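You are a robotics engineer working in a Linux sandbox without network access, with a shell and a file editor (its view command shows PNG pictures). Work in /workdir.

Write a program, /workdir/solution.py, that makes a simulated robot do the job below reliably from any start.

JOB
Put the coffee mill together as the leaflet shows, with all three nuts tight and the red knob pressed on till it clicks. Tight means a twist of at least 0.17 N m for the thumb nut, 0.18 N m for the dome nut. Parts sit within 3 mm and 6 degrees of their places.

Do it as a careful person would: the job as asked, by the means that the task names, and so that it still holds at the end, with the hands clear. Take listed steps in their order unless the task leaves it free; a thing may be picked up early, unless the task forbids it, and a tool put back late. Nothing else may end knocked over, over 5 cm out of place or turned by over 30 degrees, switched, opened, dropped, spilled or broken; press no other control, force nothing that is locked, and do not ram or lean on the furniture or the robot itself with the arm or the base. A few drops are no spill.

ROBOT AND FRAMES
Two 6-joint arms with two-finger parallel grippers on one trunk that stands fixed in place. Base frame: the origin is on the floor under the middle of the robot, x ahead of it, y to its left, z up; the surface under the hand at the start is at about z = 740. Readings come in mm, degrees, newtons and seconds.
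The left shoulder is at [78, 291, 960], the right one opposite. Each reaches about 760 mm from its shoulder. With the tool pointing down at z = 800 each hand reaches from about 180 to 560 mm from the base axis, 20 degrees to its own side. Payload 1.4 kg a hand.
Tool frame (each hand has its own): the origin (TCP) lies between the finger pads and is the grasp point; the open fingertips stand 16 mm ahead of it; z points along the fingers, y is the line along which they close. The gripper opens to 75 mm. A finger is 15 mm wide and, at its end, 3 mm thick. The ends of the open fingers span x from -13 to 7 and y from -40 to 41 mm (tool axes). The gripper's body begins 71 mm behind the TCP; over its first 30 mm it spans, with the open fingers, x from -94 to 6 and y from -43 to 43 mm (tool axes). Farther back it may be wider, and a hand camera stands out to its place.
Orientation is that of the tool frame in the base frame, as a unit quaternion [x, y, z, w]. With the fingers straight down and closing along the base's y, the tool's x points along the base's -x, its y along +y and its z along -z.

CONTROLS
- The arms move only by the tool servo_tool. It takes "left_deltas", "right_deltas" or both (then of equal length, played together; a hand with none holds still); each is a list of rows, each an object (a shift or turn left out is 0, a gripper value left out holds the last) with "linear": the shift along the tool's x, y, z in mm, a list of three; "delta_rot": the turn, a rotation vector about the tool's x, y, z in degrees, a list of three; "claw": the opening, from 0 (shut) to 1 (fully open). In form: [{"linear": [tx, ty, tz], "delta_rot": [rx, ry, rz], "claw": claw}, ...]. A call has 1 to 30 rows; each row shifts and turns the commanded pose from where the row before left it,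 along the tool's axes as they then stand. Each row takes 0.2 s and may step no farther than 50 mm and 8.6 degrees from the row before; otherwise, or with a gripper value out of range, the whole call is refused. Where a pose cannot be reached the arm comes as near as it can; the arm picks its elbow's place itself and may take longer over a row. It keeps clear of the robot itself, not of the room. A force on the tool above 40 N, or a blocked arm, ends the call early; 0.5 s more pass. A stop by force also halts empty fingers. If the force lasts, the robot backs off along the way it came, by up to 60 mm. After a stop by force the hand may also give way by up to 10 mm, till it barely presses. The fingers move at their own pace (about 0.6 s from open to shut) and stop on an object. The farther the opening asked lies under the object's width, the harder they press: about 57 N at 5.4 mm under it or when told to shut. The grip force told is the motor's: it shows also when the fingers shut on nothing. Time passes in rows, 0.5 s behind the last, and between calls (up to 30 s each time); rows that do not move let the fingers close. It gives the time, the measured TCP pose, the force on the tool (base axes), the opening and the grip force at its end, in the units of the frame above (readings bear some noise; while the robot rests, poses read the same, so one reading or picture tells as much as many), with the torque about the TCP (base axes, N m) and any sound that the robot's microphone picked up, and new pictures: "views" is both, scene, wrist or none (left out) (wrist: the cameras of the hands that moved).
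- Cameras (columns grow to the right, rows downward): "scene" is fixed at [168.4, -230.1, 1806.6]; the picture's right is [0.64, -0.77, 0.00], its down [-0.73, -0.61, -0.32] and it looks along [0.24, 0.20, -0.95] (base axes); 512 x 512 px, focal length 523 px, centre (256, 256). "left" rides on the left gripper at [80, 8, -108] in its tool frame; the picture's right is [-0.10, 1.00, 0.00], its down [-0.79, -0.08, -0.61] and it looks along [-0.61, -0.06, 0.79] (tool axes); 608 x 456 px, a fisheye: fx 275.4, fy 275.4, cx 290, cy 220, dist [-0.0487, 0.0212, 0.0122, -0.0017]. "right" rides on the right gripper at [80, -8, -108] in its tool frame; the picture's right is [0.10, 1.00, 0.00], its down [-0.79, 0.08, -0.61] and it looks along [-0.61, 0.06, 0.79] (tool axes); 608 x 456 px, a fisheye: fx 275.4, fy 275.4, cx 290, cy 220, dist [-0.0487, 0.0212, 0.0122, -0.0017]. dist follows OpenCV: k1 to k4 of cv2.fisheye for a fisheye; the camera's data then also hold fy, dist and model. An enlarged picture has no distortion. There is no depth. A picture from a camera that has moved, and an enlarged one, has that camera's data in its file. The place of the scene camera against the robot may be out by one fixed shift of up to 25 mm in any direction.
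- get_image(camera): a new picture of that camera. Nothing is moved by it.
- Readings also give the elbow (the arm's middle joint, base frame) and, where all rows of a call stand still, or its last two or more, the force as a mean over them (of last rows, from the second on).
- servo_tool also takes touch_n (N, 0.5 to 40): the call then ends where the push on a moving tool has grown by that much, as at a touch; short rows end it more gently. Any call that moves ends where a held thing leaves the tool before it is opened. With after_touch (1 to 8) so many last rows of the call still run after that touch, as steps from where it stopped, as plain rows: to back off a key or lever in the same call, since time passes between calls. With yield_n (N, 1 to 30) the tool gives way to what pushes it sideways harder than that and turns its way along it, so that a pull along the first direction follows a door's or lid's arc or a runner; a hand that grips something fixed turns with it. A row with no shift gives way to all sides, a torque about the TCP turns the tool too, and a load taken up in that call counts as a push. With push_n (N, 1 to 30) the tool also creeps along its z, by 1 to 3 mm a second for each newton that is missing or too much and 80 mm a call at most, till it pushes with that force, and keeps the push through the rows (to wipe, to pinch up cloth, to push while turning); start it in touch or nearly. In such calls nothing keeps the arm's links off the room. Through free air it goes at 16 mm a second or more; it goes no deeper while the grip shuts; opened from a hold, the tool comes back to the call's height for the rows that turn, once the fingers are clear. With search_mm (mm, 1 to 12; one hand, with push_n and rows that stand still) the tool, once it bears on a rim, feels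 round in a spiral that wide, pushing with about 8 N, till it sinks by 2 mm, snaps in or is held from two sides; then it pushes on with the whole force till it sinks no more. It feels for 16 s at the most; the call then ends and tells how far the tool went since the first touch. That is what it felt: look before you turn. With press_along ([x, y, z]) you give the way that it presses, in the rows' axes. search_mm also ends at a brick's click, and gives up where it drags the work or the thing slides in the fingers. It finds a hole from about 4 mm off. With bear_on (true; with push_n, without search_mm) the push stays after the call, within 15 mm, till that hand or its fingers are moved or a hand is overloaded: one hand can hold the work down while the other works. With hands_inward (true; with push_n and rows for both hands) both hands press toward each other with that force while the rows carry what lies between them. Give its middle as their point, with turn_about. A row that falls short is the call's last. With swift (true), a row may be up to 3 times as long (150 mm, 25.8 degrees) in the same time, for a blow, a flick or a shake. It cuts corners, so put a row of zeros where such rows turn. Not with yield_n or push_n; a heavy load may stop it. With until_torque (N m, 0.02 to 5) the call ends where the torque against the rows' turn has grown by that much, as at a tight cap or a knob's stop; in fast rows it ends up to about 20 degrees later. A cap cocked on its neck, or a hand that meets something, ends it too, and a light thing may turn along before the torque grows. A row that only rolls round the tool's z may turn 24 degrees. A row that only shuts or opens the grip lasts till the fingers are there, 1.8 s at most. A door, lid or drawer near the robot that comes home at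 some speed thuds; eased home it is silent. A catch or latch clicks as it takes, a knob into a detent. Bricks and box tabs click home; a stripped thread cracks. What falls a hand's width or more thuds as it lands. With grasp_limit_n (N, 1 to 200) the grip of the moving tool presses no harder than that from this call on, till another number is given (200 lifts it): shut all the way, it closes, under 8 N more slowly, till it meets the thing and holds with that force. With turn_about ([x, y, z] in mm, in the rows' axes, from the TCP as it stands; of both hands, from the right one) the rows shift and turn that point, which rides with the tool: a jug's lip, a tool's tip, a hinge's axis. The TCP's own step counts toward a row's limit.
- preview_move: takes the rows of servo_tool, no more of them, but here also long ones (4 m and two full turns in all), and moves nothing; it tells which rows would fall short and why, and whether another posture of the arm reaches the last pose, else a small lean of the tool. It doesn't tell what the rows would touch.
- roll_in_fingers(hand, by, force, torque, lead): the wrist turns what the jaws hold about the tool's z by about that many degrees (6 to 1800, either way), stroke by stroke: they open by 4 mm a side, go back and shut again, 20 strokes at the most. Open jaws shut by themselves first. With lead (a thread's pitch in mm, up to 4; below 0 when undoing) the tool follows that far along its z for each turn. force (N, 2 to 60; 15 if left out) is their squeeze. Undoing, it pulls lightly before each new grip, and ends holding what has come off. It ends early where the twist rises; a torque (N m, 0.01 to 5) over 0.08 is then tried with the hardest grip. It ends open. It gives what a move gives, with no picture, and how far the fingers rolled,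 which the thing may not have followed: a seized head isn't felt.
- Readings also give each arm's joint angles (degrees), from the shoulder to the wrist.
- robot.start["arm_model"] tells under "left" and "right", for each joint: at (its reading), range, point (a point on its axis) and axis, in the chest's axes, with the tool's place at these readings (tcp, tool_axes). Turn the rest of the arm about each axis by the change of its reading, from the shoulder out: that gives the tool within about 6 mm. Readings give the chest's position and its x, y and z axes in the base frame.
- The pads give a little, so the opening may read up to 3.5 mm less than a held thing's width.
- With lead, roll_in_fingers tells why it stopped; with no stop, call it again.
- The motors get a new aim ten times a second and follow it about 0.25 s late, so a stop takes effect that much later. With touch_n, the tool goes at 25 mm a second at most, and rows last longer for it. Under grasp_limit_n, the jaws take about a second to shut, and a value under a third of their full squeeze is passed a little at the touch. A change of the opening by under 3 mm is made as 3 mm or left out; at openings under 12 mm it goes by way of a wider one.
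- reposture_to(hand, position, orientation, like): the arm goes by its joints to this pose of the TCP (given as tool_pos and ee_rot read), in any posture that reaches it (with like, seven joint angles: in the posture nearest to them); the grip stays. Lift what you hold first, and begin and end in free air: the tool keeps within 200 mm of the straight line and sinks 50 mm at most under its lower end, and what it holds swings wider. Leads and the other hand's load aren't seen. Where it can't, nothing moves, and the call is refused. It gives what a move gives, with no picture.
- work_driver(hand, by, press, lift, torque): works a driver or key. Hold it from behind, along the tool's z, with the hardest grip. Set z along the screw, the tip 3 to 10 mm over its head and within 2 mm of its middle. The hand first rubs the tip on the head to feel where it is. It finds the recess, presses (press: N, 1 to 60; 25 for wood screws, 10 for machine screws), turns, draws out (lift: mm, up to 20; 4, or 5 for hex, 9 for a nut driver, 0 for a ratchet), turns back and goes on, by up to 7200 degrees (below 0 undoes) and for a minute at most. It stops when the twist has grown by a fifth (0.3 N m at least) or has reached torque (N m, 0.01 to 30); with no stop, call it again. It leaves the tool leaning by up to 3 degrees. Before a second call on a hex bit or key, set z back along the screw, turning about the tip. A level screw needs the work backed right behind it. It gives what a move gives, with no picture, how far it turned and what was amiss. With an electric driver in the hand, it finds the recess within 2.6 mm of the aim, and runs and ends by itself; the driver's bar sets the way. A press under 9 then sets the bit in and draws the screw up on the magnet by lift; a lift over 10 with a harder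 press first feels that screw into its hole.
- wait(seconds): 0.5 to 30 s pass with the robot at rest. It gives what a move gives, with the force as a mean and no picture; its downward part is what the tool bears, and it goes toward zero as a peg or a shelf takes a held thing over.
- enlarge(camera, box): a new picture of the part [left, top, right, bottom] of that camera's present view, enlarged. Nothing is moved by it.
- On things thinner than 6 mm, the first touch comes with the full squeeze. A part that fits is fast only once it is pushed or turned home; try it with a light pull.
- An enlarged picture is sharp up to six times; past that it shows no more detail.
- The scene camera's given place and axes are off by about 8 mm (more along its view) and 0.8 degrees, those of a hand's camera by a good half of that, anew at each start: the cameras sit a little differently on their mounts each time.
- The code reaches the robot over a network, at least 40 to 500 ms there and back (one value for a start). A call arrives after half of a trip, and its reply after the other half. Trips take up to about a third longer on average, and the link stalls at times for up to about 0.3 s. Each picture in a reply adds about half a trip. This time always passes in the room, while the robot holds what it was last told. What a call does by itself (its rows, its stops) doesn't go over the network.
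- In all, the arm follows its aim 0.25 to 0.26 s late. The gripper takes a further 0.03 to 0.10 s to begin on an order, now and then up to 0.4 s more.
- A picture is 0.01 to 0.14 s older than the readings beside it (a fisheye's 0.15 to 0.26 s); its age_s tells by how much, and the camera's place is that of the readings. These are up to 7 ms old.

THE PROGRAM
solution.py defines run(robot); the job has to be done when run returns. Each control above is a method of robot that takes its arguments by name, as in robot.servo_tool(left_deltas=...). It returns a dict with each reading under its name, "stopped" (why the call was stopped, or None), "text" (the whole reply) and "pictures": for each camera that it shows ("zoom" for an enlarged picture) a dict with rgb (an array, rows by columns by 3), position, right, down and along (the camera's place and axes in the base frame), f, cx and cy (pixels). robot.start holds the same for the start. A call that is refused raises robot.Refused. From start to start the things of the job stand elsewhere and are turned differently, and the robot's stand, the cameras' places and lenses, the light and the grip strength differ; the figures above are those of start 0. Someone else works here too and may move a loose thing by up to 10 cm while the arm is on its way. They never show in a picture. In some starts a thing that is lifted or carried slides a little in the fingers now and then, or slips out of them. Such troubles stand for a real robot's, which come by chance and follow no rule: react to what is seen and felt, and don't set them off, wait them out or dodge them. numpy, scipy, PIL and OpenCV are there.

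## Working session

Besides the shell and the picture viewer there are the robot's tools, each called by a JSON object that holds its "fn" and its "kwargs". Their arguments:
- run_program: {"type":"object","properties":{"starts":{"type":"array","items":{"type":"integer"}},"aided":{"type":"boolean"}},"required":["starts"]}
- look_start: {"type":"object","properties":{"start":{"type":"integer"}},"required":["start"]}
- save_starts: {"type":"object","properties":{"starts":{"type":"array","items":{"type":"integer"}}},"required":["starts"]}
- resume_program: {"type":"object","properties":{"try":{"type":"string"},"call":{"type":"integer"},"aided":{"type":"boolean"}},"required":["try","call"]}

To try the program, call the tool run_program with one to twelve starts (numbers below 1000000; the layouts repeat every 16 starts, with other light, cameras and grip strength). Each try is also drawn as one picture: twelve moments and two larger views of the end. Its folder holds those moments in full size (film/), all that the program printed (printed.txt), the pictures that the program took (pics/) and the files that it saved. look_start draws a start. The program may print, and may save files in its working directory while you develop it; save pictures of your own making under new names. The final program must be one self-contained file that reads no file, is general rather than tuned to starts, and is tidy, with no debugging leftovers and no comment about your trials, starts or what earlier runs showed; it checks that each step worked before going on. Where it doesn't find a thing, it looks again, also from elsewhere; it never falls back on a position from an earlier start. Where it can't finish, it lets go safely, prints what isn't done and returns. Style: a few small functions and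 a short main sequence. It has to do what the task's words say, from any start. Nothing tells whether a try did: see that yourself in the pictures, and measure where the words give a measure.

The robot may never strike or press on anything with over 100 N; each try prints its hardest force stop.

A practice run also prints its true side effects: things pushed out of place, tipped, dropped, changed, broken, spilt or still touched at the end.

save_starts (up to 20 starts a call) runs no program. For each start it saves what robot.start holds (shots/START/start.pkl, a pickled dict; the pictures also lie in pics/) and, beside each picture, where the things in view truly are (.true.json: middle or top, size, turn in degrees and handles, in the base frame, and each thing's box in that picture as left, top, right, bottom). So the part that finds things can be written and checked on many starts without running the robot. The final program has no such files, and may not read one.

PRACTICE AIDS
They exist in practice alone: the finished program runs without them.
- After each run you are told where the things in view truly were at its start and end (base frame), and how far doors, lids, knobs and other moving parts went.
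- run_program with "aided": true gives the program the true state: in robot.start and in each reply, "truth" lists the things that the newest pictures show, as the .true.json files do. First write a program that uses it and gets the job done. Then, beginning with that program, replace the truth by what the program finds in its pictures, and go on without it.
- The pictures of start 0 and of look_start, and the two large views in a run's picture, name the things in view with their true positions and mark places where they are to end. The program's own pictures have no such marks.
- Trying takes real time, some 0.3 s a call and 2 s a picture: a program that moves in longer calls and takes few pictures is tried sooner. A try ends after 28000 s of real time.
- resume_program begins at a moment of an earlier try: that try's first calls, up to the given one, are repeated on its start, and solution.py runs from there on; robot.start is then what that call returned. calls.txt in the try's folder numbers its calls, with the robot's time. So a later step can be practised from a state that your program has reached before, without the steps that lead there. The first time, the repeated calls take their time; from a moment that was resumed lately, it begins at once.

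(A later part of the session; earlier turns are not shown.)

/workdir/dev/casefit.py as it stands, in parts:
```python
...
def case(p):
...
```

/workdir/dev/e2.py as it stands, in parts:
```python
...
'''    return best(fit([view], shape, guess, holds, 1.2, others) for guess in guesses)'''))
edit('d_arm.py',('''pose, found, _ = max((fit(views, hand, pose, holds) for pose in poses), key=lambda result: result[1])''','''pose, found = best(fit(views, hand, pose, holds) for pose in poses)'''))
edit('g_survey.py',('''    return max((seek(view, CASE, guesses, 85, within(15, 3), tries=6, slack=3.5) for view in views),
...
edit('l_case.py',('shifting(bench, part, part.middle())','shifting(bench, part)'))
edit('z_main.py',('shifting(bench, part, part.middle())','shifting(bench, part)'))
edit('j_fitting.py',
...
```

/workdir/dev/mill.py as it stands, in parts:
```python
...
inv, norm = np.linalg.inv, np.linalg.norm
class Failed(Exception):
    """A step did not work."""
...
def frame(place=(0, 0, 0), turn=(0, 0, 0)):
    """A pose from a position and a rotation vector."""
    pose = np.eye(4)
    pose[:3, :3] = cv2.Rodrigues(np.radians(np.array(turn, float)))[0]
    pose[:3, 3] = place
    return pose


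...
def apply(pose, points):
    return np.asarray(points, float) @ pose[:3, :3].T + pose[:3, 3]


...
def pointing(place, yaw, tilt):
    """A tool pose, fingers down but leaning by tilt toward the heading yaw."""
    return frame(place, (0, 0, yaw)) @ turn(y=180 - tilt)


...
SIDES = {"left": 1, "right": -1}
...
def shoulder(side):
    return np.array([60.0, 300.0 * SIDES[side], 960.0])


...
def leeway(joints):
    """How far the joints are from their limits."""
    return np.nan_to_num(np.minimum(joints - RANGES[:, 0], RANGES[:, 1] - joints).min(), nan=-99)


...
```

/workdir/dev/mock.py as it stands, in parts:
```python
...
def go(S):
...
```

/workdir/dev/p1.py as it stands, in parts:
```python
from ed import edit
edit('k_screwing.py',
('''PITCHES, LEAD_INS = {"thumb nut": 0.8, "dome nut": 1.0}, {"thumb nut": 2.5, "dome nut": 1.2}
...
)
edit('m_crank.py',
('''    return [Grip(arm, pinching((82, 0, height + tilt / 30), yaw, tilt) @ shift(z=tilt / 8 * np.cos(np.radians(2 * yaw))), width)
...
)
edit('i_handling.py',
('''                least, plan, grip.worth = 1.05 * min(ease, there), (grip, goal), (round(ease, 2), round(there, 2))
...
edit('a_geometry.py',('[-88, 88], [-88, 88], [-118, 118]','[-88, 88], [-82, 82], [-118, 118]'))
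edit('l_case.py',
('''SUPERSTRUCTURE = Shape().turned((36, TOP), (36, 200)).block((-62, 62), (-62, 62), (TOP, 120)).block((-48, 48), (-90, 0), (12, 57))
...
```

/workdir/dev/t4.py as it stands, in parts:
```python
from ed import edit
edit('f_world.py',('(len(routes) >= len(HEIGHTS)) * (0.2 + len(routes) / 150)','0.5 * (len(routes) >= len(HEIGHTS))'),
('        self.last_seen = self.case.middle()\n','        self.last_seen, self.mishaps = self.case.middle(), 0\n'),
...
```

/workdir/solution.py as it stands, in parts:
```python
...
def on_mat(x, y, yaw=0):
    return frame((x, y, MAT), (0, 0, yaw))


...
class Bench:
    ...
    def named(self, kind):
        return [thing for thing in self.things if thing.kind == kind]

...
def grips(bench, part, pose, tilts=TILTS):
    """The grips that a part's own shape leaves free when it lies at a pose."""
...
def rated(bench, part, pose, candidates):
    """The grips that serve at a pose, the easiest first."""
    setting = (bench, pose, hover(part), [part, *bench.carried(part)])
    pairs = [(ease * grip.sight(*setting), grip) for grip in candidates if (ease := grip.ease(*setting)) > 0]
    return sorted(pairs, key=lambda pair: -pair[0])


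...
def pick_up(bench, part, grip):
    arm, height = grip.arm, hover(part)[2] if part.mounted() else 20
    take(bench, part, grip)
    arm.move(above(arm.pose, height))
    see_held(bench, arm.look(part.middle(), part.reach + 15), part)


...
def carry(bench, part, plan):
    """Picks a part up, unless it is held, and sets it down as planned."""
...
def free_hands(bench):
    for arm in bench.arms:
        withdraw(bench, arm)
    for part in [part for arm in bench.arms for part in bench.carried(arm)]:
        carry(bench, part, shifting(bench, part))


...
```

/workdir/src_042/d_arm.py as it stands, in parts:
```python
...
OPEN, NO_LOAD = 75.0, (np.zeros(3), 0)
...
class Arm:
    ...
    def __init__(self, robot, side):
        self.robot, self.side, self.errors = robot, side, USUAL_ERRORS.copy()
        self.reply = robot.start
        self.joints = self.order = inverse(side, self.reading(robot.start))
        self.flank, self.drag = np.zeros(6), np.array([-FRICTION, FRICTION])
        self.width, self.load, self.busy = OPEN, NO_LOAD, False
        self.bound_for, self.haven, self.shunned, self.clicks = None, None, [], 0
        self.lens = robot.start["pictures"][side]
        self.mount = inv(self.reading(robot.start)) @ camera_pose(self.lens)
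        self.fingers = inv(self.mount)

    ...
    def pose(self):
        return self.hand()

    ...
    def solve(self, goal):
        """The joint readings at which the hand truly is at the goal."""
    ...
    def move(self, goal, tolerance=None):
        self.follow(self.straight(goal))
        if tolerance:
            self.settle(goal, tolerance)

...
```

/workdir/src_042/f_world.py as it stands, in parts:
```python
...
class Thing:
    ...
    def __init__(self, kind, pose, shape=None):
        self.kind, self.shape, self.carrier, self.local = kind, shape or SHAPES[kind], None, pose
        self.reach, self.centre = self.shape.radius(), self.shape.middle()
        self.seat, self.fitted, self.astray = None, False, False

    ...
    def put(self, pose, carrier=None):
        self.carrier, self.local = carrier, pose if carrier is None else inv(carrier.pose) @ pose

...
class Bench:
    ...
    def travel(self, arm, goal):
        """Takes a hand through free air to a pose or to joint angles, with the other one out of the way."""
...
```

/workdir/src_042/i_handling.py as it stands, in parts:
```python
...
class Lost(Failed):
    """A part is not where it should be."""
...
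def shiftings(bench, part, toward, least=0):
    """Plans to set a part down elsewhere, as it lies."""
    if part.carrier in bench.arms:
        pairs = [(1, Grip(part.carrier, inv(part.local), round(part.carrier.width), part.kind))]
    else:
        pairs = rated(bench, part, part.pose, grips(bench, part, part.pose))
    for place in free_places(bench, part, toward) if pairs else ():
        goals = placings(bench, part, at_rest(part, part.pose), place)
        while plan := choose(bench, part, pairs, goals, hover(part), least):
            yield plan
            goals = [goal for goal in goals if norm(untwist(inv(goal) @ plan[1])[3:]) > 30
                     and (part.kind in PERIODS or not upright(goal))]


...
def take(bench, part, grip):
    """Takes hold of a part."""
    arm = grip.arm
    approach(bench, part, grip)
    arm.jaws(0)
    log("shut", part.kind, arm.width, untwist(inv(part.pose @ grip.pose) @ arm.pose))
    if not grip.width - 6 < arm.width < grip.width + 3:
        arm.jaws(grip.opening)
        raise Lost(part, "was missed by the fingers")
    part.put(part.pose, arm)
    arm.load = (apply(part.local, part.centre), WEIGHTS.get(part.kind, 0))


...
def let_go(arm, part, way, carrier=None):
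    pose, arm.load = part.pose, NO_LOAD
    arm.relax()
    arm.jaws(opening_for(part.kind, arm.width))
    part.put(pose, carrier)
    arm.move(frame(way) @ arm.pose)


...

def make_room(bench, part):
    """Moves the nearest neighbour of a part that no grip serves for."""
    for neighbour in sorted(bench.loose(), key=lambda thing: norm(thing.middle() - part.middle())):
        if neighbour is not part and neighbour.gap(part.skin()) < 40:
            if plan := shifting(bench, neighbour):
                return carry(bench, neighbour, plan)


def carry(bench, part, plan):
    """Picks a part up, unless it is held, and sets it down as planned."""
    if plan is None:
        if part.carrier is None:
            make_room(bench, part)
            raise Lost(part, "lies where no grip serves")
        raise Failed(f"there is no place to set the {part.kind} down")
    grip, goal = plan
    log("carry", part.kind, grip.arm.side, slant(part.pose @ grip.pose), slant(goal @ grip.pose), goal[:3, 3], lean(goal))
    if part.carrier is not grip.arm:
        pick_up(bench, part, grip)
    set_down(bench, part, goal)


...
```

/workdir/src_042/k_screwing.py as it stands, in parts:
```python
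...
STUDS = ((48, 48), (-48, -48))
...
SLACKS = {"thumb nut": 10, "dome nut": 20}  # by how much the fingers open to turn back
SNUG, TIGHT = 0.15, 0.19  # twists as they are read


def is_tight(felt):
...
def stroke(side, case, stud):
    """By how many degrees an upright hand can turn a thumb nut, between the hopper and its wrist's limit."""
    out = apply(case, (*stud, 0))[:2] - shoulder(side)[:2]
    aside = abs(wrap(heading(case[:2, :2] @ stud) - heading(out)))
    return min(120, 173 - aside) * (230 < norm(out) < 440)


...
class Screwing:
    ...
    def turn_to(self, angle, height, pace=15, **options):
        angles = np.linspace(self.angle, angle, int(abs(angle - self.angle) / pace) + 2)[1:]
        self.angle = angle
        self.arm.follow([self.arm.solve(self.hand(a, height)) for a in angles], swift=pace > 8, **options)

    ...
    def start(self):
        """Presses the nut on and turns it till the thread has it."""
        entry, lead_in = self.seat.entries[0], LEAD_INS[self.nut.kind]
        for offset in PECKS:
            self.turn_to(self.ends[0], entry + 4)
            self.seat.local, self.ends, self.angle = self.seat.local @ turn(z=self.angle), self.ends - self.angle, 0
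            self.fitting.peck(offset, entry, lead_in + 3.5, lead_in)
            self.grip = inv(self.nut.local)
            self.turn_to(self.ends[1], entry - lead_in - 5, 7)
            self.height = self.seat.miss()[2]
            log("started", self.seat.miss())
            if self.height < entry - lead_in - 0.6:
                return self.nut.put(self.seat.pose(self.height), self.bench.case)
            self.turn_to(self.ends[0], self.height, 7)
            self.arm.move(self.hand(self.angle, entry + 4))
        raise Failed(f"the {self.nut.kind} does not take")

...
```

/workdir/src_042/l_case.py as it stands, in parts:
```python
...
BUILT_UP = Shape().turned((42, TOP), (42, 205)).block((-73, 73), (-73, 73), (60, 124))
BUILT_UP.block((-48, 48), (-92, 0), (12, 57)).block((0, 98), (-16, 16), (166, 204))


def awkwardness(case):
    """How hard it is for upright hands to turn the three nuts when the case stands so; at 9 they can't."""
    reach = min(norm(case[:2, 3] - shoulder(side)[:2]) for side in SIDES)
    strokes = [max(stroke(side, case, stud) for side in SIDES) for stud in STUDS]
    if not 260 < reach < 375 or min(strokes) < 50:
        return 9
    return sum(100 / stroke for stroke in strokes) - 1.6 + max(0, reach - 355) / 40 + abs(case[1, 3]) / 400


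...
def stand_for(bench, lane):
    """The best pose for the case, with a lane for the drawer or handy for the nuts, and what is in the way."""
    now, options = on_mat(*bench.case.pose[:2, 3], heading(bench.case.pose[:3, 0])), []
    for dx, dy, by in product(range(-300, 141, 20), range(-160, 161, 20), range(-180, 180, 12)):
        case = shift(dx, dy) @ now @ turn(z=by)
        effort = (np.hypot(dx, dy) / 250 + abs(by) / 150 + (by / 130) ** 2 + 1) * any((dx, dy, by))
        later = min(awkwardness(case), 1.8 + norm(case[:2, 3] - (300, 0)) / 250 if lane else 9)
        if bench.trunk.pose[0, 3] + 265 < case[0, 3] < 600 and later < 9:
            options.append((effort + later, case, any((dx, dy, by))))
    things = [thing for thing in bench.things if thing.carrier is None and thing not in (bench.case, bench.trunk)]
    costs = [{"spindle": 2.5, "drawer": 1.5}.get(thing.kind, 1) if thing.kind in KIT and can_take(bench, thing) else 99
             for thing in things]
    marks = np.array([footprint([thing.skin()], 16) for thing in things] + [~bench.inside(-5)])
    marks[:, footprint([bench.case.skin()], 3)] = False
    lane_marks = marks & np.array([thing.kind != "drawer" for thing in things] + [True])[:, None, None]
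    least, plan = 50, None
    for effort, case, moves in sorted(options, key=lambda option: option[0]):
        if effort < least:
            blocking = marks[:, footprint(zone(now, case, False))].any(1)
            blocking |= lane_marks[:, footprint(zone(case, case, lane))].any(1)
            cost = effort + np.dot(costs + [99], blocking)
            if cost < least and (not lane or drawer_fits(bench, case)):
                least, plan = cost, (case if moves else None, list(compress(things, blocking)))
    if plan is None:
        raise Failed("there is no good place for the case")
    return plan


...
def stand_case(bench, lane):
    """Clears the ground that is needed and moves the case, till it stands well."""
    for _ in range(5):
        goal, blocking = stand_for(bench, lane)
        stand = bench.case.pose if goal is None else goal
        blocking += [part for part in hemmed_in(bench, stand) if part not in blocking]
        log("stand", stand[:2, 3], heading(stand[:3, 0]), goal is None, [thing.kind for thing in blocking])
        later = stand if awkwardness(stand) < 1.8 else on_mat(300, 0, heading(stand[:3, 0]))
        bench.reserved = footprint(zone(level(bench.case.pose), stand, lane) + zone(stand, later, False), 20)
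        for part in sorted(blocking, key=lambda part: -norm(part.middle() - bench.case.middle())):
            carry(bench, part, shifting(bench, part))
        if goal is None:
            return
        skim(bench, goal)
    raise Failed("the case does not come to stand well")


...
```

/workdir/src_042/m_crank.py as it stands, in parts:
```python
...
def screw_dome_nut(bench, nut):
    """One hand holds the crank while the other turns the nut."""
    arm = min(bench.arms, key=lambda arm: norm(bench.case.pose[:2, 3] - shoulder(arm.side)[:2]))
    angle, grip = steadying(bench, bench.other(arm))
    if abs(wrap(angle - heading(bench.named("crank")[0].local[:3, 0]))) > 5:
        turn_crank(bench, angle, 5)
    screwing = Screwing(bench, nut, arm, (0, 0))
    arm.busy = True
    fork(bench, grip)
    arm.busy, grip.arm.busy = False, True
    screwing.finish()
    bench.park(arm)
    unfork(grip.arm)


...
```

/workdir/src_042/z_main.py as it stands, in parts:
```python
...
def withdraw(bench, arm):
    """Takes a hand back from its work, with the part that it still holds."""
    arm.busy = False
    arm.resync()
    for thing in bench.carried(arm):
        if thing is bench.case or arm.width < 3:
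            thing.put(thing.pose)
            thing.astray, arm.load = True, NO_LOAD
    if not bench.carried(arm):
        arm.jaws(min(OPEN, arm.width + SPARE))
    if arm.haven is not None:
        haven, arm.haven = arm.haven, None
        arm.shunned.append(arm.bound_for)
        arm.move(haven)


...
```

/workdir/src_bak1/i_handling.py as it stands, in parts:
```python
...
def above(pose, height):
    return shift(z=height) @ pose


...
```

View /workdir/dev/m.png

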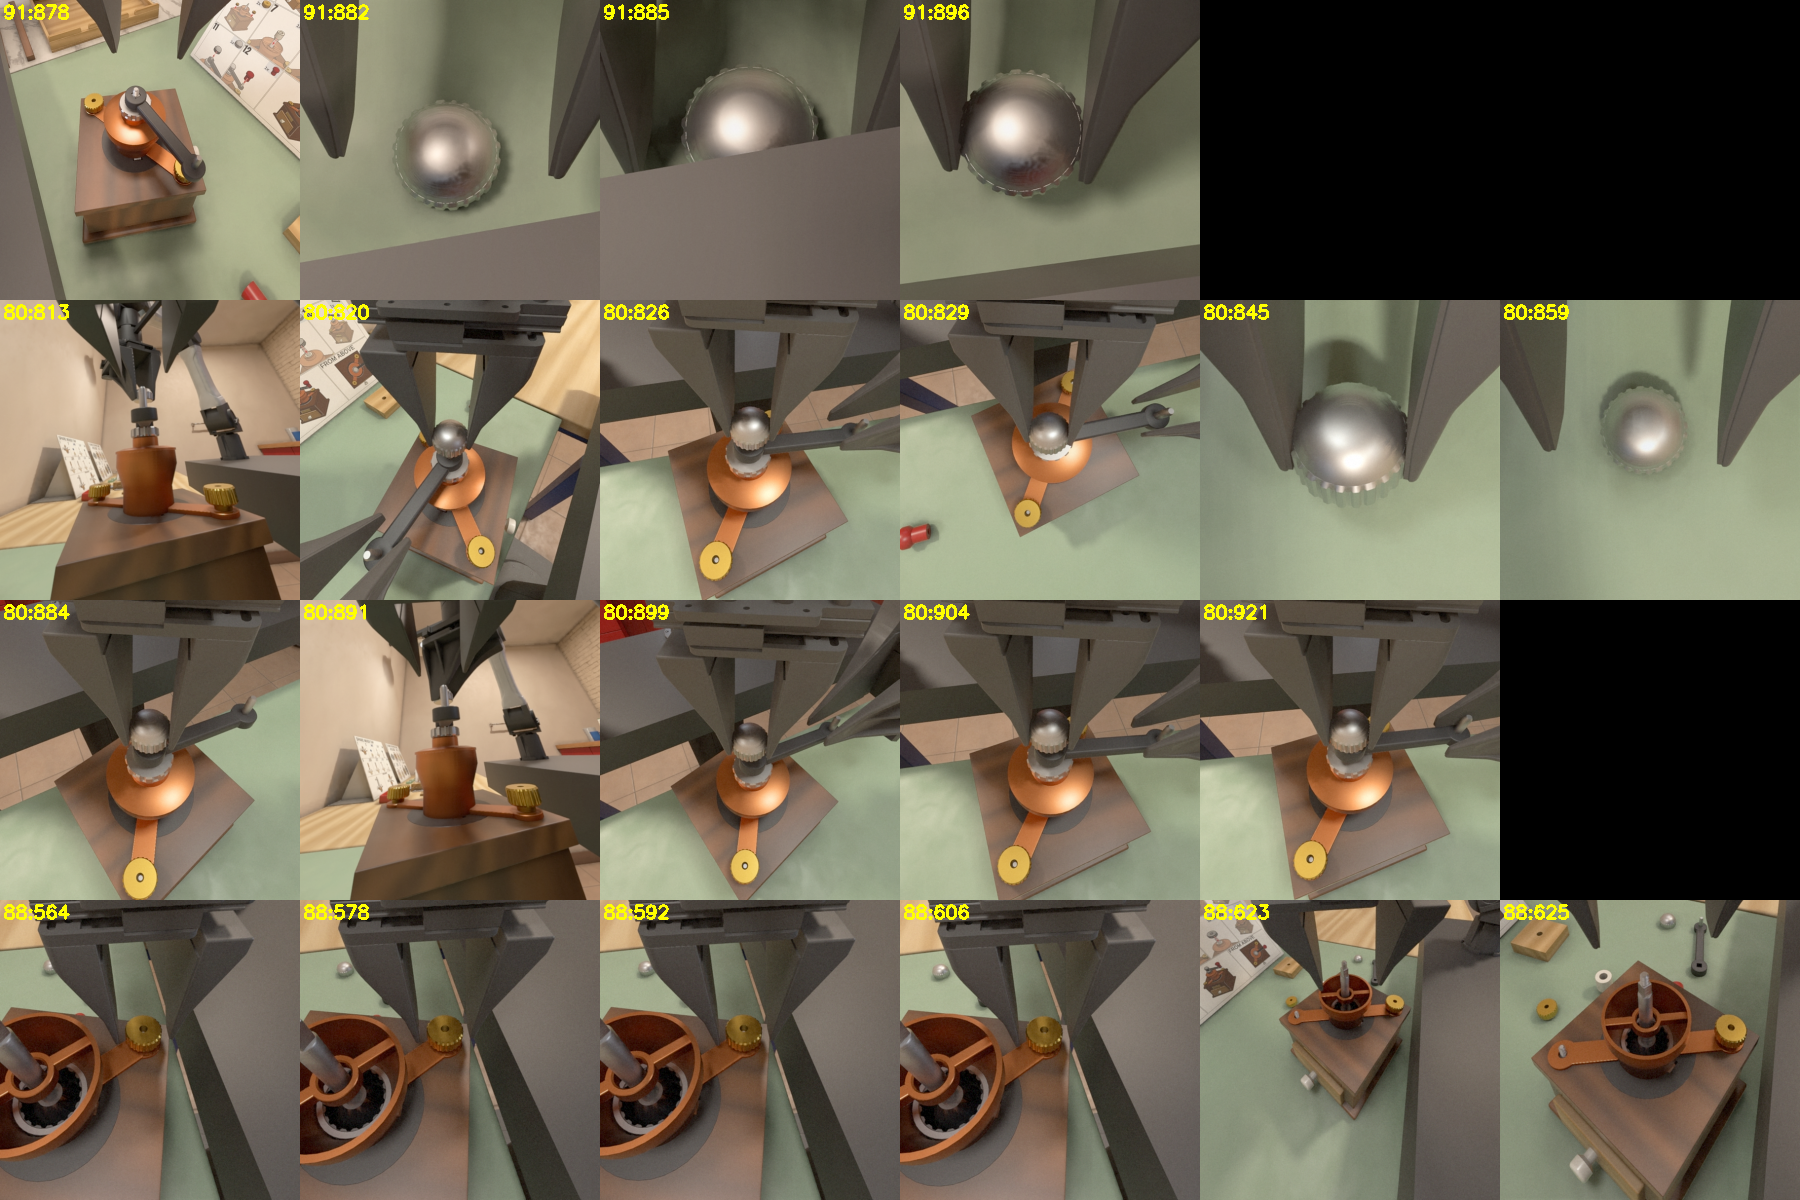

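```bash
cd /workdir && python - <<'E'
def sub(f,a,b):
    s=open('src/'+f).read(); assert s.count(a)==1,(f,a,s.count(a)); open('src/'+f,'w').write(s.replace(a,b))
# the stand
sub('l_case.py','''def awkwardness(case):
    """How hard it is for upright hands to turn the three nuts when the case stands so; at 9 they can't."""
    reach = min(norm(case[:2, 3] - shoulder(side)[:2]) for side in SIDES)
    strokes = [max(stroke(side, case, stud) for side in SIDES) for stud in STUDS]
    if not 260 < reach < 375 or min(strokes) < 50:
        return 9
    return sum(100 / stroke for stroke in strokes) - 1.6 + max(0, reach - 355) / 40 + abs(case[1, 3]) / 400
''','''@cache
def span(arm):
    """How far from its shoulder an upright hand holds a nut over the spindle, with the joints well off their limits."""
    yaw = -50 * SIDES[arm.side]
    hands = {out: pointing(apply(frame(shoulder(arm.side), (0, 0, yaw)), (out, 0, 5)), yaw, 0)
             for out in range(325, 365, 5)}
    return max((out for out, hand in hands.items() if leeway(arm.solve(hand)) > 8), default=320)


def spare_reach(arm, case):
    return span(arm) - norm(case[:2, 3] - shoulder(arm.side)[:2])


def awkwardness(bench, case):
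    """How hard it is for upright hands to turn the three nuts when the case stands so; at 9 they can't."""
    spare = max(spare_reach(arm, case) for arm in bench.arms)
    strokes = [max(stroke(side, case, stud) for side in SIDES) for stud in STUDS]
    if not 0 < spare < 90 or min(strokes) < 50:
        return 9
    return sum(100 / stroke for stroke in strokes) - 1.6 + max(0, 20 - spare) / 40 + abs(case[1, 3]) / 400
''')
sub('l_case.py','min(awkwardness(case), 1.8','min(awkwardness(bench, case), 1.8')
sub('l_case.py','if awkwardness(stand) < 1.8','if awkwardness(bench, stand) < 1.8')
sub('k_screwing.py','''between the hopper and its wrist's limit."""''','''between the hopper and its wrist's limit."""''')
sub('k_screwing.py','''    return min(120, 173 - aside) * (230 < norm(out) < 440)''','''    return min(120, 173 - aside) * (230 < norm(out) < 440 and out[0] > OFF_TRUNK)''')
sub('k_screwing.py','''SNUG, TIGHT = 0.15, 0.19  # twists as they are read
''','''SNUG, TIGHT = 0.15, 0.19  # twists as they are read
OFF_TRUNK = 165  # how far ahead of the shoulders a nut has to be for the hand to turn clear of the trunk
''')
sub('m_crank.py','arm = min(bench.arms, key=lambda arm: norm(bench.case.pose[:2, 3] - shoulder(arm.side)[:2]))','arm = max(bench.arms, key=lambda arm: spare_reach(arm, bench.case.pose))')
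# never pull on a nut that may be on its thread
sub('f_world.py','self.seat, self.fitted, self.astray = None, False, False','self.seat, self.fitted, self.astray, self.may_be_fast = None, False, False, False')
sub('k_screwing.py','''            self.grip = inv(self.nut.local)
            self.turn_to(self.ends[1], entry''','''            self.grip, self.nut.may_be_fast = inv(self.nut.local), True
            self.turn_to(self.ends[1], entry''')
sub('z_main.py','if thing is bench.case or arm.width < 3:','if thing is bench.case or thing.may_be_fast or arm.width < 3:')
sub('z_main.py','''with the part that it still holds."""''','''with the part that it still holds unless that may be on a thread."""''')
# put back
sub('d_arm.py','self.width, self.load, self.busy = OPEN, NO_LOAD, False','self.width, self.load, self.busy, self.took_at = OPEN, NO_LOAD, False, None')
sub('i_handling.py','''    part.put(part.pose, arm)
    arm.load =''','''    part.put(part.pose, arm)
    part.may_be_fast, arm.took_at = False, arm.pose
    arm.load =''')
sub('i_handling.py','''def make_room(bench, part):''','''def put_back(bench, part):
    """Lets a part go where it was taken, however it sits in the fingers; it then has to be looked for."""
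    arm, part.astray = part.carrier, True
    bench.travel(arm, above(arm.took_at, 20))
    arm.move(above(arm.took_at, 2))
    let_go(arm, part, (0, 0, 30))


def make_room(bench, part):''')
sub('i_handling.py','''        if part.carrier is None:
            make_room(bench, part)
            raise Lost(part, "lies where no grip serves")
        raise Failed(f"there is no place to set the {part.kind} down")
''','''        if part.carrier in bench.arms:
            return put_back(bench, part)
        make_room(bench, part)
        raise Lost(part, "lies where no grip serves")
''')
E
grep -n "span" src/*.py | grep -v "^src/l_case" | cut -c1-140 | head; grep -n "def span\|span(" src/*.py; python dev/build.py && cd dev && (N=2 timeout 200 python mock.py "[0,1,2,3,4,5,6,7]" > mk0.txt 2>&1 & N=2 timeout 200 python mock.py "[8,9,10,11,12,13,14,15]" > mk1.txt 2>&1; wait); cat mk0.txt mk1.txt
```

```text
src/b_vision.py:35:        first, span = np.radians([arc[0], arc[1] - arc[0]])
src/b_vision.py:36:        a = first + span * self.marks(max(radius, 2 * self.step) * span)
src/h_finding.py:34:    """The cells within a margin of the ground that these clouds of points span."""
src/j_fitting.py:27:def see_crank(bench, view, span=12):
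src/j_fitting.py:43:        guesses = likeliest(view, shape, poses(np.arange(-span, span, 1.5)), 4, others, 2)
src/j_fitting.py:104:    def see(self, view, span, enough=0.6):
src/j_fitting.py:105:        """Finds the part on its way to the seat, within a span of where it was."""
src/j_fitting.py:112:        heights = np.arange(max(0, was - span), min(was + span, self.clear), 2)
src/j_fitting.py:130:    def watch(self, span, enough=0.6, aside=0):
src/j_fitting.py:133:        self.see(self.bench.watch(place, 95, self.bench.carried(self.bench.case), aside), span, enough)
src/l_case.py:9:def span(arm):
src/l_case.py:18:    return span(arm) - norm(case[:2, 3] - shoulder(arm.side)[:2])
0 STAND[481  15]-86=['crank', 'thumb nut'] carry:crank/r0>0@[ 403 -146] carry:thumb nut/l0>0@[370 287] drawe/l0 push/l8^-61 STAND[281 -45]-86[] skim/l8x1 STAND[282 -45]-86=[] spind/r16 | sim 221 cpu 42
1 STAND[319  95]-21[] skim/l0x1 STAND[319  95]-21=[] drawe/l0 push/l4^-90 STAND[319  95]-21=[] spind/l16 | sim 165 cpu 17
2 STAND[454  24]-83=['crank'] carry:crank/r0>0@[ 298 -180] drawe/l8 push/l8^-61 STAND[274  44]-95[] skim/l8x1 STAND[274  44]-95=[] spind/l0 | sim 176 cpu 24
3 STAND[ 429 -110]178['hopper'] carry:hopper/l0>0@[395 155] skim/r0x1 STAND[ 430 -111]178=[] drawe/r16 push/l8^-119 STAND[290 -51]178['dome nut'] carry:dome nut/r0>0@[305  98] skim/r0x1 STAND[291 -52]178=[] spind/r0 | sim 265 cpu 62
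4 STAND[281 -43]-169[] skim/r0x1 STAND[282 -43]-169=[] drawe/r0 push/l12^-180 STAND[282 -43]-169=[] spind/r0 | sim 165 cpu 18
8 STAND[410 -67]-178=['hopper'] carry:hopper/l0>0@[392 200] drawe/l0 push/l8^-119 STAND[290 -47]-178['thumb nut'] carry:thumb nut/r0>0@[272 100] skim/r0x1 STAND[291 -48]-178=[] spind/r0 | sim 208 cpu 38
9 STAND[469   9]-80['collar'] carry:collar/r0>0@[ 428 -175] skim/l8x1 STAND[470  10]-80=[] drawe/l0 push/l8^-61 STAND[290  50]-92['spindle', 'knob'] carry:knob/l0>0@[ 295 -132] carry:spindle/l0>0@[338 198] skim/l8x1 STAND[290  50]-92=[] spind/l0 | sim 267 cpu 63
10 STAND[444  62]-122[] skim/l16x1 STAND[444  61]-122=[] drawe/l8 push/l12^-180 STAND[364 181]-146['hopper'] carry:hopper/l0>0@[460 295] skim/l0x1 STAND[364 180]-146=[] spind/l0 | sim 212 cpu 30
11 STAND[272 -35]22['collar', 'knob', 'dome nut'] carry:dome nut/r24>24@[ 365 -298] route13!0.18 carry:collar/r0>0@[ 432 -300] carry:knob/r8>8@[ 415 -259] skim/r0x1 STAND[273 -36]22=[] carry:drawer/r0>0@[ 283 -182] route7!0.15 drawe/r0 push/r4^-90 STAND[273 -36]22=[] spind/l8 | sim 289 cpu 53
```

```bash
cd /workdir && python - <<'E'
def sub(f,a,b):
    s=open('src/'+f).read(); assert s.count(a)==1,(f,a,s.count(a)); open('src/'+f,'w').write(s.replace(a,b))
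sub('l_case.py','def span(arm):','def upright_reach(arm):')
sub('l_case.py','return span(arm) -','return upright_reach(arm) -')
sub('k_screwing.py',' and out[0] > OFF_TRUNK)',')')
sub('k_screwing.py','OFF_TRUNK = 165  # how far ahead of the shoulders a nut has to be for the hand to turn clear of the trunk\n','')
sub('l_case.py','''    if not 0 < spare < 90 or min(strokes) < 50:''','''    if not 0 < spare < 90 or min(strokes) < 50 or min(apply(case, (*stud, 0))[0] for stud in STUDS) < OFF_TRUNK:''')
sub('l_case.py','''(166, 204))
''','''(166, 204))
OFF_TRUNK = 225  # how far ahead a nut has to be for the hand to turn clear of the trunk
''')
E
python dev/build.py && cd dev && cat > t_pb.py <<'E'
from mock import *
os.environ['N']='0'
keep={}
lay0=layout
import mock
def layout2(S,arms,robot): keep['b']=lay0(S,arms,robot); return keep['b']
mock.layout=layout2
mock.go(11); b=keep['b']
print([upright_reach(a) for a in b.arms], awkwardness(b,on_mat(290,-50,171)), awkwardness(b,on_mat(258,-78,161)), awkwardness(b,on_mat(279,7,68)))
nut=b.named('dome nut')[0]; grip=rated(b,nut,nut.pose,grips(b,nut,nut.pose))[0][1]; was=nut.pose
mill.pick_up(b,nut,grip); mill.carry(b,nut,None); print('put back',nut.carrier,nut.astray,(nut.pose-was)[:3,3].round(1))
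mill.pick_up(b,nut,grip); nut.may_be_fast=True; mill.free_hands(b); print('released',nut.carrier,grip.arm.width)
E
timeout 60 python t_pb.py; cd .. && python dev/build.py x && awk 'length>120' solution.py | wc -l && python -c "import solution; print(solution.run)" && diff solution_042.py solution.py
```

```text
11  | sim 8 cpu 0
[355, 355] 0.5306309443736537 9 9
put back None True [0.3 0.2 2.2]
released None 40.0
0
<function run at 0x7f4ddbf25ee0>
592c592
<         self.width, self.load, self.busy = OPEN, NO_LOAD, False
---
>         self.width, self.load, self.busy, self.took_at = OPEN, NO_LOAD, False, None
857c857
<         self.seat, self.fitted, self.astray = None, False, False
---
>         self.seat, self.fitted, self.astray, self.may_be_fast = None, False, False, False
1598a1599
>     part.may_be_fast, arm.took_at = False, arm.pose
1629a1631,1638
> def put_back(bench, part):
>     """Lets a part go where it was taken, however it sits in the fingers; it then has to be looked for."""
>     arm, part.astray = part.carrier, True
>     bench.travel(arm, above(arm.took_at, 20))
>     arm.move(above(arm.took_at, 2))
>     let_go(arm, part, (0, 0, 30))
> 
> 
1641,1644c1650,1653
<         if part.carrier is None:
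<             make_room(bench, part)
<             raise Lost(part, "lies where no grip serves")
<         raise Failed(f"there is no place to set the {part.kind} down")
---
>         if part.carrier in bench.arms:
>             return put_back(bench, part)
>         make_room(bench, part)
>         raise Lost(part, "lies where no grip serves")
2014c2023
<             self.grip = inv(self.nut.local)
---
>             self.grip, self.nut.may_be_fast = inv(self.nut.local), True
2087a2097,2110
> OFF_TRUNK = 225  # how far ahead a nut has to be for the hand to turn clear of the trunk
> 
> 
> @cache
> def upright_reach(arm):
>     """How far from its shoulder an upright hand holds a nut over the spindle, with the joints well off their limits."""
>     yaw = -50 * SIDES[arm.side]
>     hands = {out: pointing(apply(frame(shoulder(arm.side), (0, 0, yaw)), (out, 0, 5)), yaw, 0)
>              for out in range(325, 365, 5)}
>     return max((out for out, hand in hands.items() if leeway(arm.solve(hand)) > 8), default=320)
> 
> 
> def spare_reach(arm, case):
>     return upright_reach(arm) - norm(case[:2, 3] - shoulder(arm.side)[:2])
2090c2113
< def awkwardness(case):
---
> def awkwardness(bench, case):
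2092c2115
<     reach = min(norm(case[:2, 3] - shoulder(side)[:2]) for side in SIDES)
---
>     spare = max(spare_reach(arm, case) for arm in bench.arms)
2094c2117
<     if not 260 < reach < 375 or min(strokes) < 50:
---
>     if not 0 < spare < 90 or min(strokes) < 50 or min(apply(case, (*stud, 0))[0] for stud in STUDS) < OFF_TRUNK:
2096c2119
<     return sum(100 / stroke for stroke in strokes) - 1.6 + max(0, reach - 355) / 40 + abs(case[1, 3]) / 400
---
>     return sum(100 / stroke for stroke in strokes) - 1.6 + max(0, 20 - spare) / 40 + abs(case[1, 3]) / 400
2145c2168
<         later = min(awkwardness(case), 1.8 + norm(case[:2, 3] - (300, 0)) / 250 if lane else 9)
---
>         later = min(awkwardness(bench, case), 1.8 + norm(case[:2, 3] - (300, 0)) / 250 if lane else 9)
2217c2240
<         later = stand if awkwardness(stand) < 1.8 else on_mat(300, 0, heading(stand[:3, 0]))
---
>         later = stand if awkwardness(bench, stand) < 1.8 else on_mat(300, 0, heading(stand[:3, 0]))
2406c2429
<     arm = min(bench.arms, key=lambda arm: norm(bench.case.pose[:2, 3] - shoulder(arm.side)[:2]))
---
>     arm = max(bench.arms, key=lambda arm: spare_reach(arm, bench.case.pose))
2457c2480
<     """Takes a hand back from its work, with the part that it still holds."""
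---
>     """Takes a hand back from its work, with the part that it still holds unless that may be on a thread."""
2461c2484
<         if thing is bench.case or arm.width < 3:
---
>         if thing is bench.case or thing.may_be_fast or arm.width < 3:
```

{"fn": "run_program", "kwargs": {"starts": [96,104,107,97,102,103], "aided": false}}

```text
start 96: the program ran to its end; ended at 2387 s after 1200 calls; force stops 0; side effects: none; picture: runs/043_start96/film.png
truly, at the start (base frame, mm): mill case middle [481.0, 15.0, 796.0], turned -86.0 degrees; grounds drawer middle [298.0, 193.0, 763.0], turned -95.0 degrees; burr spindle middle [571.0, -260.0, 797.0], turned 163.0 degrees; ring burr middle [537.0, 179.0, 751.0], turned 45.0 degrees; copper hopper middle [438.0, 191.0, 763.0], turned -91.0 degrees; bearing bush middle [335.0, 89.0, 754.0], turned 27.0 degrees; hopper lid middle [579.0, 283.0, 747.0], turned -160.0 degrees; notched collar middle [433.0, -254.0, 744.0], turned 5.0 degrees; mill crank middle [297.0, -73.0, 753.0], turned -125.0 degrees; thumb nut middle [298.0, -164.0, 747.0], turned -45.0 degrees; thumb nut middle [371.0, -32.0, 747.0], turned 15.0 degrees; dome nut middle [448.0, -180.0, 749.0], turned -124.0 degrees; crank knob middle [369.0, -234.0, 753.0], turned 91.0 degrees; seal stand middle [379.0, -760.0, 749.0], turned 90.0 degrees; spindle rest middle [535.0, -128.0, 750.0], turned 90.0 degrees; scrap tray middle [519.0, -720.0, 753.0], turned -90.0 degrees
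truly, at the end (base frame, mm): mill case middle [279.0, -68.0, 796.0], turned -88.0 degrees; grounds drawer middle [255.0, -69.0, 775.0], turned -88.0 degrees; burr spindle middle [279.0, -68.0, 875.0], turned 83.0 degrees; ring burr middle [278.0, -67.0, 841.0], turned -88.0 degrees; copper hopper middle [278.0, -67.0, 863.0], turned -44.0 degrees; bearing bush middle [278.0, -68.0, 887.0], turned 54.0 degrees; hopper lid middle [278.0, -68.0, 893.0], turned 143.0 degrees; notched collar middle [278.0, -68.0, 905.0], turned 7.0 degrees; mill crank middle [280.0, -109.0, 924.0], turned -88.0 degrees; thumb nut middle [229.0, -21.0, 850.0], turned -1.0 degrees; thumb nut middle [328.0, -114.0, 850.0], turned -8.0 degrees; dome nut middle [279.0, -68.0, 932.0], turned -13.0 degrees; crank knob middle [281.0, -150.0, 938.0], turned -138.0 degrees; dark bar middle [302.0, 485.0, 748.0], turned -90.0 degrees; dark bar middle [252.0, 485.0, 748.0], turned -90.0 degrees; linen tray middle [485.0, 480.0, 763.0], turned -90.0 degrees
Held up: the right arm can't reach there.
The mill is together.

start 104: the program ran to its end; ended at 2711 s after 1381 calls; force stops 0; side effects: none; picture: runs/043_start104/film.png
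truly, at the start (base frame, mm): mill case middle [410.0, -67.0, 796.0], turned -179.0 degrees; grounds drawer middle [270.0, 101.0, 763.0], turned 169.0 degrees; burr spindle middle [502.0, -331.0, 797.0], turned -7.0 degrees; ring burr middle [487.0, 92.0, 751.0], turned -74.0 degrees; copper hopper middle [408.0, 123.0, 763.0], turned -89.0 degrees; bearing bush middle [357.0, -183.0, 754.0], turned 55.0 degrees; hopper lid middle [576.0, 189.0, 747.0], turned 10.0 degrees; notched collar middle [623.0, -340.0, 744.0], turned -58.0 degrees; mill crank middle [257.0, -295.0, 753.0], turned -78.0 degrees; thumb nut middle [375.0, -328.0, 747.0], turned -21.0 degrees; thumb nut middle [273.0, -33.0, 747.0], turned 17.0 degrees; dome nut middle [318.0, -332.0, 749.0], turned 69.0 degrees; crank knob middle [263.0, -195.0, 753.0], turned -69.0 degrees; spindle rest middle [485.0, -228.0, 750.0], turned 90.0 degrees; coffee mill leaflet middle [647.0, -78.0, 873.0], turned -90.0 degrees; dark bar middle [252.0, 385.0, 748.0], turned -90.0 degrees
truly, at the end (base frame, mm): mill case middle [298.0, -52.0, 796.0], turned 178.0 degrees; grounds drawer middle [299.0, -28.0, 775.0], turned 178.0 degrees; burr spindle middle [298.0, -52.0, 875.0], turned 175.0 degrees; ring burr middle [298.0, -52.0, 841.0], turned -3.0 degrees; copper hopper middle [299.0, -53.0, 863.0], turned 43.0 degrees; hopper lid middle [298.0, -52.0, 893.0], turned -49.0 degrees; notched collar middle [298.0, -52.0, 905.0], turned -77.0 degrees; mill crank middle [258.0, -52.0, 925.0], turned 179.0 degrees; thumb nut middle [249.0, -98.0, 850.0], turned 175.0 degrees; thumb nut middle [348.0, -5.0, 850.0], turned -48.0 degrees; dome nut middle [298.0, -52.0, 932.0], turned 179.0 degrees; crank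 knob middle [216.0, -51.0, 939.0], turned 33.0 degrees; dark bar middle [252.0, 385.0, 748.0], turned -90.0 degrees; dark bar middle [202.0, 385.0, 748.0], turned -90.0 degrees; linen tray middle [435.0, 380.0, 763.0], turned -90.0 degrees; blue mailer right inner wall middle [309.0, 573.0, 741.0], turned to -0.0 degrees (shut 90.0, open 0.0)
truly, parts that move: blue mailer right inner wall turns from 90 (shut) to 0 (open) degrees: -0 at the start, -0 to -0 on the way, -0 at the end
Held up: the left arm was held up: stopped in row 5 (left hand): the held thing left the tool; the commanded pose is now the measured one.
Held up: the left arm was held up: stopped in row 7 (left hand): the held thing left the tool; the commanded pose is now the measured one.
Held up: the bush is not on its seat.
The mill is together.

start 107: the program ran to its end; ended at 2462 s after 1217 calls; force stops 0; side effects: none; picture: runs/043_start107/film.png
truly, at the start (base frame, mm): mill case middle [312.0, -55.0, 796.0], turned -2.0 degrees; grounds drawer middle [219.0, 157.0, 763.0], turned -90.0 degrees; burr spindle middle [457.0, 22.0, 797.0], turned 16.0 degrees; ring burr middle [453.0, 130.0, 751.0], turned -56.0 degrees; copper hopper middle [370.0, 146.0, 763.0], turned -86.0 degrees; bearing bush middle [463.0, -240.0, 754.0], turned 31.0 degrees; hopper lid middle [473.0, 220.0, 747.0], turned -90.0 degrees; notched collar middle [273.0, -181.0, 744.0], turned -144.0 degrees; mill crank middle [262.0, -266.0, 753.0], turned 174.0 degrees; thumb nut middle [505.0, -295.0, 747.0], turned -136.0 degrees; thumb nut middle [464.0, -59.0, 747.0], turned 148.0 degrees; dome nut middle [186.0, -145.0, 749.0], turned 91.0 degrees; crank knob middle [326.0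, -176.0, 753.0], turned 90.0 degrees; spindle rest middle [435.0, -178.0, 750.0], turned 90.0 degrees; coffee mill leaflet middle [602.0, -51.0, 873.0], turned -90.0 degrees; dark bar middle [202.0, 435.0, 748.0], turned -90.0 degrees
truly, at the end (base frame, mm): mill case middle [283.0, -32.0, 796.0], turned -171.0 degrees; grounds drawer middle [279.0, -9.0, 775.0], turned -171.0 degrees; burr spindle middle [283.0, -32.0, 875.0], turned -174.0 degrees; ring burr middle [283.0, -32.0, 841.0], turned 9.0 degrees; copper hopper middle [284.0, -32.0, 863.0], turned -127.0 degrees; bearing bush middle [283.0, -32.0, 887.0], turned -8.0 degrees; hopper lid middle [449.0, 135.0, 747.0], turned -107.0 degrees; notched collar middle [283.0, -32.0, 905.0], turned 180.0 degrees; mill crank middle [243.0, -38.0, 924.0], turned -172.0 degrees; thumb nut middle [323.0, 23.0, 850.0], turned 82.0 degrees; thumb nut middle [243.0, -87.0, 850.0], turned -25.0 degrees; dome nut middle [283.0, -32.0, 932.0], turned -171.0 degrees; crank knob middle [202.0, -45.0, 939.0], turned -65.0 degrees; dark bar middle [202.0, 435.0, 748.0], turned -90.0 degrees; linen tray middle [385.0, 430.0, 763.0], turned -90.0 degrees; spindle rest middle [435.0, -178.0, 750.0], turned 90.0 degrees
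truly, parts that move: blue mailer right inner wall turns from 90 (shut) to 0 (open) degrees: -0 at the start, -0 to -0 on the way, -0 at the end
Held up: the drawer is not in the fingers as it was.
Held up: the left arm was held up: stopped in row 10 (left hand): the held thing left the tool; the commanded pose is now the measured one.
The mill is together.

start 97: the program ran to its end; ended at 2106 s after 976 calls; force stops 0; side effects: none; picture: runs/043_start97/film.png
truly, at the start (base frame, mm): mill case middle [319.0, 115.0, 796.0], turned -81.0 degrees; grounds drawer middle [330.0, 313.0, 763.0], turned -96.0 degrees; burr spindle middle [548.0, 118.0, 797.0], turned 72.0 degrees; ring burr middle [544.0, 227.0, 751.0], turned -1.0 degrees; copper hopper middle [464.0, 206.0, 763.0], turned -92.0 degrees; bearing bush middle [454.0, -114.0, 754.0], turned 99.0 degrees; hopper lid middle [583.0, 348.0, 747.0], turned -89.0 degrees; notched collar middle [546.0, -205.0, 744.0], turned 73.0 degrees; mill crank middle [320.0, -211.0, 753.0], turned -143.0 degrees; thumb nut middle [476.0, 11.0, 747.0], turned -40.0 degrees; thumb nut middle [397.0, -158.0, 747.0], turned -83.0 degrees; dome nut middle [357.0, -80.0, 749.0], turned -8.0 degrees; crank knob middle [484.0, -215.0, 753.0], turned 119.0 degrees; dark bar middle [252.0, 535.0, 748.0], turned -90.0 degrees; dark bar middle [302.0, 535.0, 748.0], turned -90.0 degrees; linen tray middle [485.0, 530.0, 763.0], turned -90.0 degrees
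truly, at the end (base frame, mm): mill case middle [308.0, 84.0, 796.0], turned -25.0 degrees; grounds drawer middle [298.0, 63.0, 775.0], turned -25.0 degrees; burr spindle middle [308.0, 84.0, 875.0], turned 61.0 degrees; ring burr middle [307.0, 84.0, 841.0], turned 155.0 degrees; copper hopper middle [307.0, 84.0, 863.0], turned -160.0 degrees; bearing bush middle [308.0, 84.0, 887.0], turned 153.0 degrees; hopper lid middle [308.0, 84.0, 893.0], turned -38.0 degrees; notched collar middle [308.0, 84.0, 905.0], turned 117.0 degrees; mill crank middle [345.0, 68.0, 925.0], turned -24.0 degrees; thumb nut middle [372.0, 108.0, 850.0], turned -5.0 degrees; thumb nut middle [244.0, 61.0, 850.0], turned -15.0 degrees; dome nut middle [308.0, 84.0, 932.0], turned -24.0 degrees; crank knob middle [382.0, 51.0, 939.0], turned 145.0 degrees; dark bar middle [302.0, 535.0, 748.0], turned -90.0 degrees; dark bar middle [252.0, 535.0, 748.0], turned -90.0 degrees; linen tray middle [485.0, 530.0, 763.0], turned -90.0 degrees
The mill is together.

start 102: the program ran to its end; ended at 2745 s after 1222 calls; force stops 0; side effects: none; picture: runs/043_start102/film.png
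truly, at the start (base frame, mm): mill case middle [330.0, 90.0, 796.0], turned -104.0 degrees; grounds drawer middle [328.0, 274.0, 763.0], turned -69.0 degrees; burr spindle middle [503.0, -231.0, 797.0], turned 32.0 degrees; ring burr middle [408.0, -60.0, 751.0], turned -93.0 degrees; copper hopper middle [472.0, 231.0, 763.0], turned -85.0 degrees; bearing bush middle [558.0, 168.0, 754.0], turned 85.0 degrees; hopper lid middle [504.0, 74.0, 747.0], turned 141.0 degrees; notched collar middle [471.0, -142.0, 744.0], turned 8.0 degrees; mill crank middle [284.0, -114.0, 753.0], turned -110.0 degrees; thumb nut middle [398.0, -168.0, 747.0], turned 122.0 degrees; thumb nut middle [467.0, -46.0, 747.0], turned 175.0 degrees; dome nut middle [531.0, -172.0, 749.0], turned 138.0 degrees; crank knob middle [426.0, -238.0, 753.0], turned -101.0 degrees; spindle rest middle [535.0, -78.0, 750.0], turned 90.0 degrees
truly, at the end (base frame, mm): mill case middle [339.0, 94.0, 796.0], turned -165.0 degrees; grounds drawer middle [332.0, 117.0, 775.0], turned -165.0 degrees; ring burr middle [339.0, 95.0, 841.0], turned -165.0 degrees; copper hopper middle [339.0, 94.0, 863.0], turned -120.0 degrees; bearing bush middle [338.0, 94.0, 887.0], turned -45.0 degrees; hopper lid middle [337.0, 94.0, 893.0], turned 23.0 degrees; notched collar middle [338.0, 94.0, 905.0], turned 27.0 degrees; mill crank middle [298.0, 83.0, 924.0], turned -165.0 degrees; thumb nut middle [305.0, 35.0, 850.0], turned -61.0 degrees; thumb nut middle [373.0, 153.0, 850.0], turned 42.0 degrees; dome nut middle [337.0, 94.0, 932.0], turned -104.0 degrees; crank knob middle [258.0, 72.0, 937.0], turned -103.0 degrees; dark bar middle [302.0, 535.0, 748.0], turned -90.0 degrees; dark bar middle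 [252.0, 535.0, 748.0], turned -90.0 degrees; linen tray middle [485.0, 530.0, 763.0], turned -90.0 degrees
Held up: the drawer is not where it was.
Held up: the right arm can't reach there.
The mill is together.

start 103: the program ran to its end; ended at 2221 s after 1083 calls; force stops 0; side effects: none; picture: runs/043_start103/film.png
truly, at the start (base frame, mm): mill case middle [362.0, -4.0, 796.0], turned -83.0 degrees; grounds drawer middle [218.0, 207.0, 763.0], turned -46.0 degrees; burr spindle middle [471.0, -28.0, 797.0], turned -85.0 degrees; ring burr middle [451.0, 162.0, 751.0], turned -25.0 degrees; copper hopper middle [363.0, 225.0, 763.0], turned -92.0 degrees; bearing bush middle [561.0, -240.0, 754.0], turned -24.0 degrees; hopper lid middle [466.0, 295.0, 747.0], turned -90.0 degrees; notched collar middle [232.0, -106.0, 744.0], turned 176.0 degrees; mill crank middle [194.0, -225.0, 753.0], turned -171.0 degrees; thumb nut middle [270.0, -158.0, 747.0], turned 80.0 degrees; thumb nut middle [366.0, -135.0, 747.0], turned -108.0 degrees; dome nut middle [422.0, -227.0, 749.0], turned 143.0 degrees; crank knob middle [286.0, -230.0, 753.0], turned 135.0 degrees; spindle rest middle [435.0, -128.0, 750.0], turned 90.0 degrees; coffee mill leaflet middle [597.0, 22.0, 873.0], turned -90.0 degrees; linen tray middle [385.0, 480.0, 763.0], turned -90.0 degrees
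truly, at the end (base frame, mm): mill case middle [283.0, 54.0, 796.0], turned -168.0 degrees; grounds drawer middle [278.0, 77.0, 775.0], turned -168.0 degrees; burr spindle middle [283.0, 54.0, 875.0], turned 3.0 degrees; ring burr middle [283.0, 55.0, 841.0], turned 13.0 degrees; copper hopper middle [283.0, 54.0, 863.0], turned -122.0 degrees; bearing bush middle [283.0, 54.0, 887.0], turned -5.0 degrees; hopper lid middle [282.0, 55.0, 893.0], turned -136.0 degrees; notched collar middle [283.0, 54.0, 905.0], turned 30.0 degrees; mill crank middle [243.0, 46.0, 924.0], turned -168.0 degrees; thumb nut middle [246.0, -3.0, 850.0], turned -140.0 degrees; thumb nut middle [320.0, 111.0, 850.0], turned 132.0 degrees; dome nut middle [282.0, 54.0, 932.0], turned -107.0 degrees; crank knob middle [202.0, 37.0, 938.0], turned -73.0 degrees; dark bar middle [202.0, 485.0, 748.0], turned -90.0 degrees; linen tray middle [385.0, 480.0, 763.0], turned -90.0 degrees; spindle rest middle [435.0, -128.0, 750.0], turned 90.0 degrees
truly, parts that move: blue mailer right inner wall turns from 90 (shut) to 0 (open) degrees: -0 at the start, -0 to -0 on the way, -0 at the end
Held up: the left arm was held up: stopped in row 7 (left hand): the held thing left the tool; the commanded pose is now the measured one.
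The mill is together.
```

```bash
cd /workdir && cp solution.py solution_043.py; cat dev/end41.py
```

```text
import numpy as np
# case xy,yaw | drawer | hopper | lid | crank xyz,yaw | dome | knob | spindle
T={64:((279,-30,-79),(256,-34),(279,-31),(280,-32),(287,-73,924,-80),(280,-33,933),(295,-114,937),(280,-32)),
65:((305,59,-27),(294,38),(305,60),(305,60),(341,41,924,-27),None,None,(305,59)),
66:((285,42,-96),(262,44),(284,42),(284,41),(281,0,924,-96),(284,40,932),(276,-41,938),(285,41)),
67:((367,-125,-149),(354,-105),(366,-125),(365,-126),(330,-147,924,-149),(365,-126,932),(295,-168,937),(366,-125)),
69:((360,-145,-128),(341,-131),(360,-145),(359,-145),(335,-178,924,-127),(359,-146,932),(309,-211,937),(360,-145)),
70:((332,96,-169),(328,120),(332,97),(331,97),(291,89,924,-169),(331,96,932),(251,81,938),None),
71:((319,36,-154),(310,58),(320,36),(319,35),(282,18,924,-154),(319,36,932),(245,0,938),None),
74:((377,142,-147),(363,161),(377,142),(376,141),(342,120,924,-148),(376,141,932),(307,98,938),None),
75:((277,-35,11),(281,-58),(278,-35),(279,-34),(319,-26,924,12),(280,-34,932),(360,-17,937),(278,-34)),
76:((292,43,85),(316,40),(292,42),(292,43),(295,84,924,85),(292,43,932),(299,125,938),(292,43)),
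77:((375,152,44),(392,136),(374,153),(374,153),(404,180,925,43),(375,153,932),(434,209,939),(375,152)),
79:((366,122,-146),(353,141),(366,123),(366,122),(333,98,924,-145),(366,122,932),(299,74,938),(366,122))}
np.set_printoptions(precision=1,suppress=True)
for k,(c,d,h,l,cr,do,kn,sp) in T.items():
    a=np.radians(c[2]); R=np.array([[np.cos(a),np.sin(a)],[-np.sin(a),np.cos(a)]])
    f=lambda p,o=(0,0): None if p is None else R@(np.array(p[:2])-c[:2])-o
    print(k,'drawer',f(d,(0,-23)),'hopper',f(h),'lid',f(l),'crank',f(cr,(40.5,0)),cr[3]-c[2],'dome',f(do),'knob',f(kn,(82,0)),kn and kn[2],'knob-dome',None if kn is None else round(float(np.hypot(kn[0]-do[0],kn[1]-do[1])),1))
```

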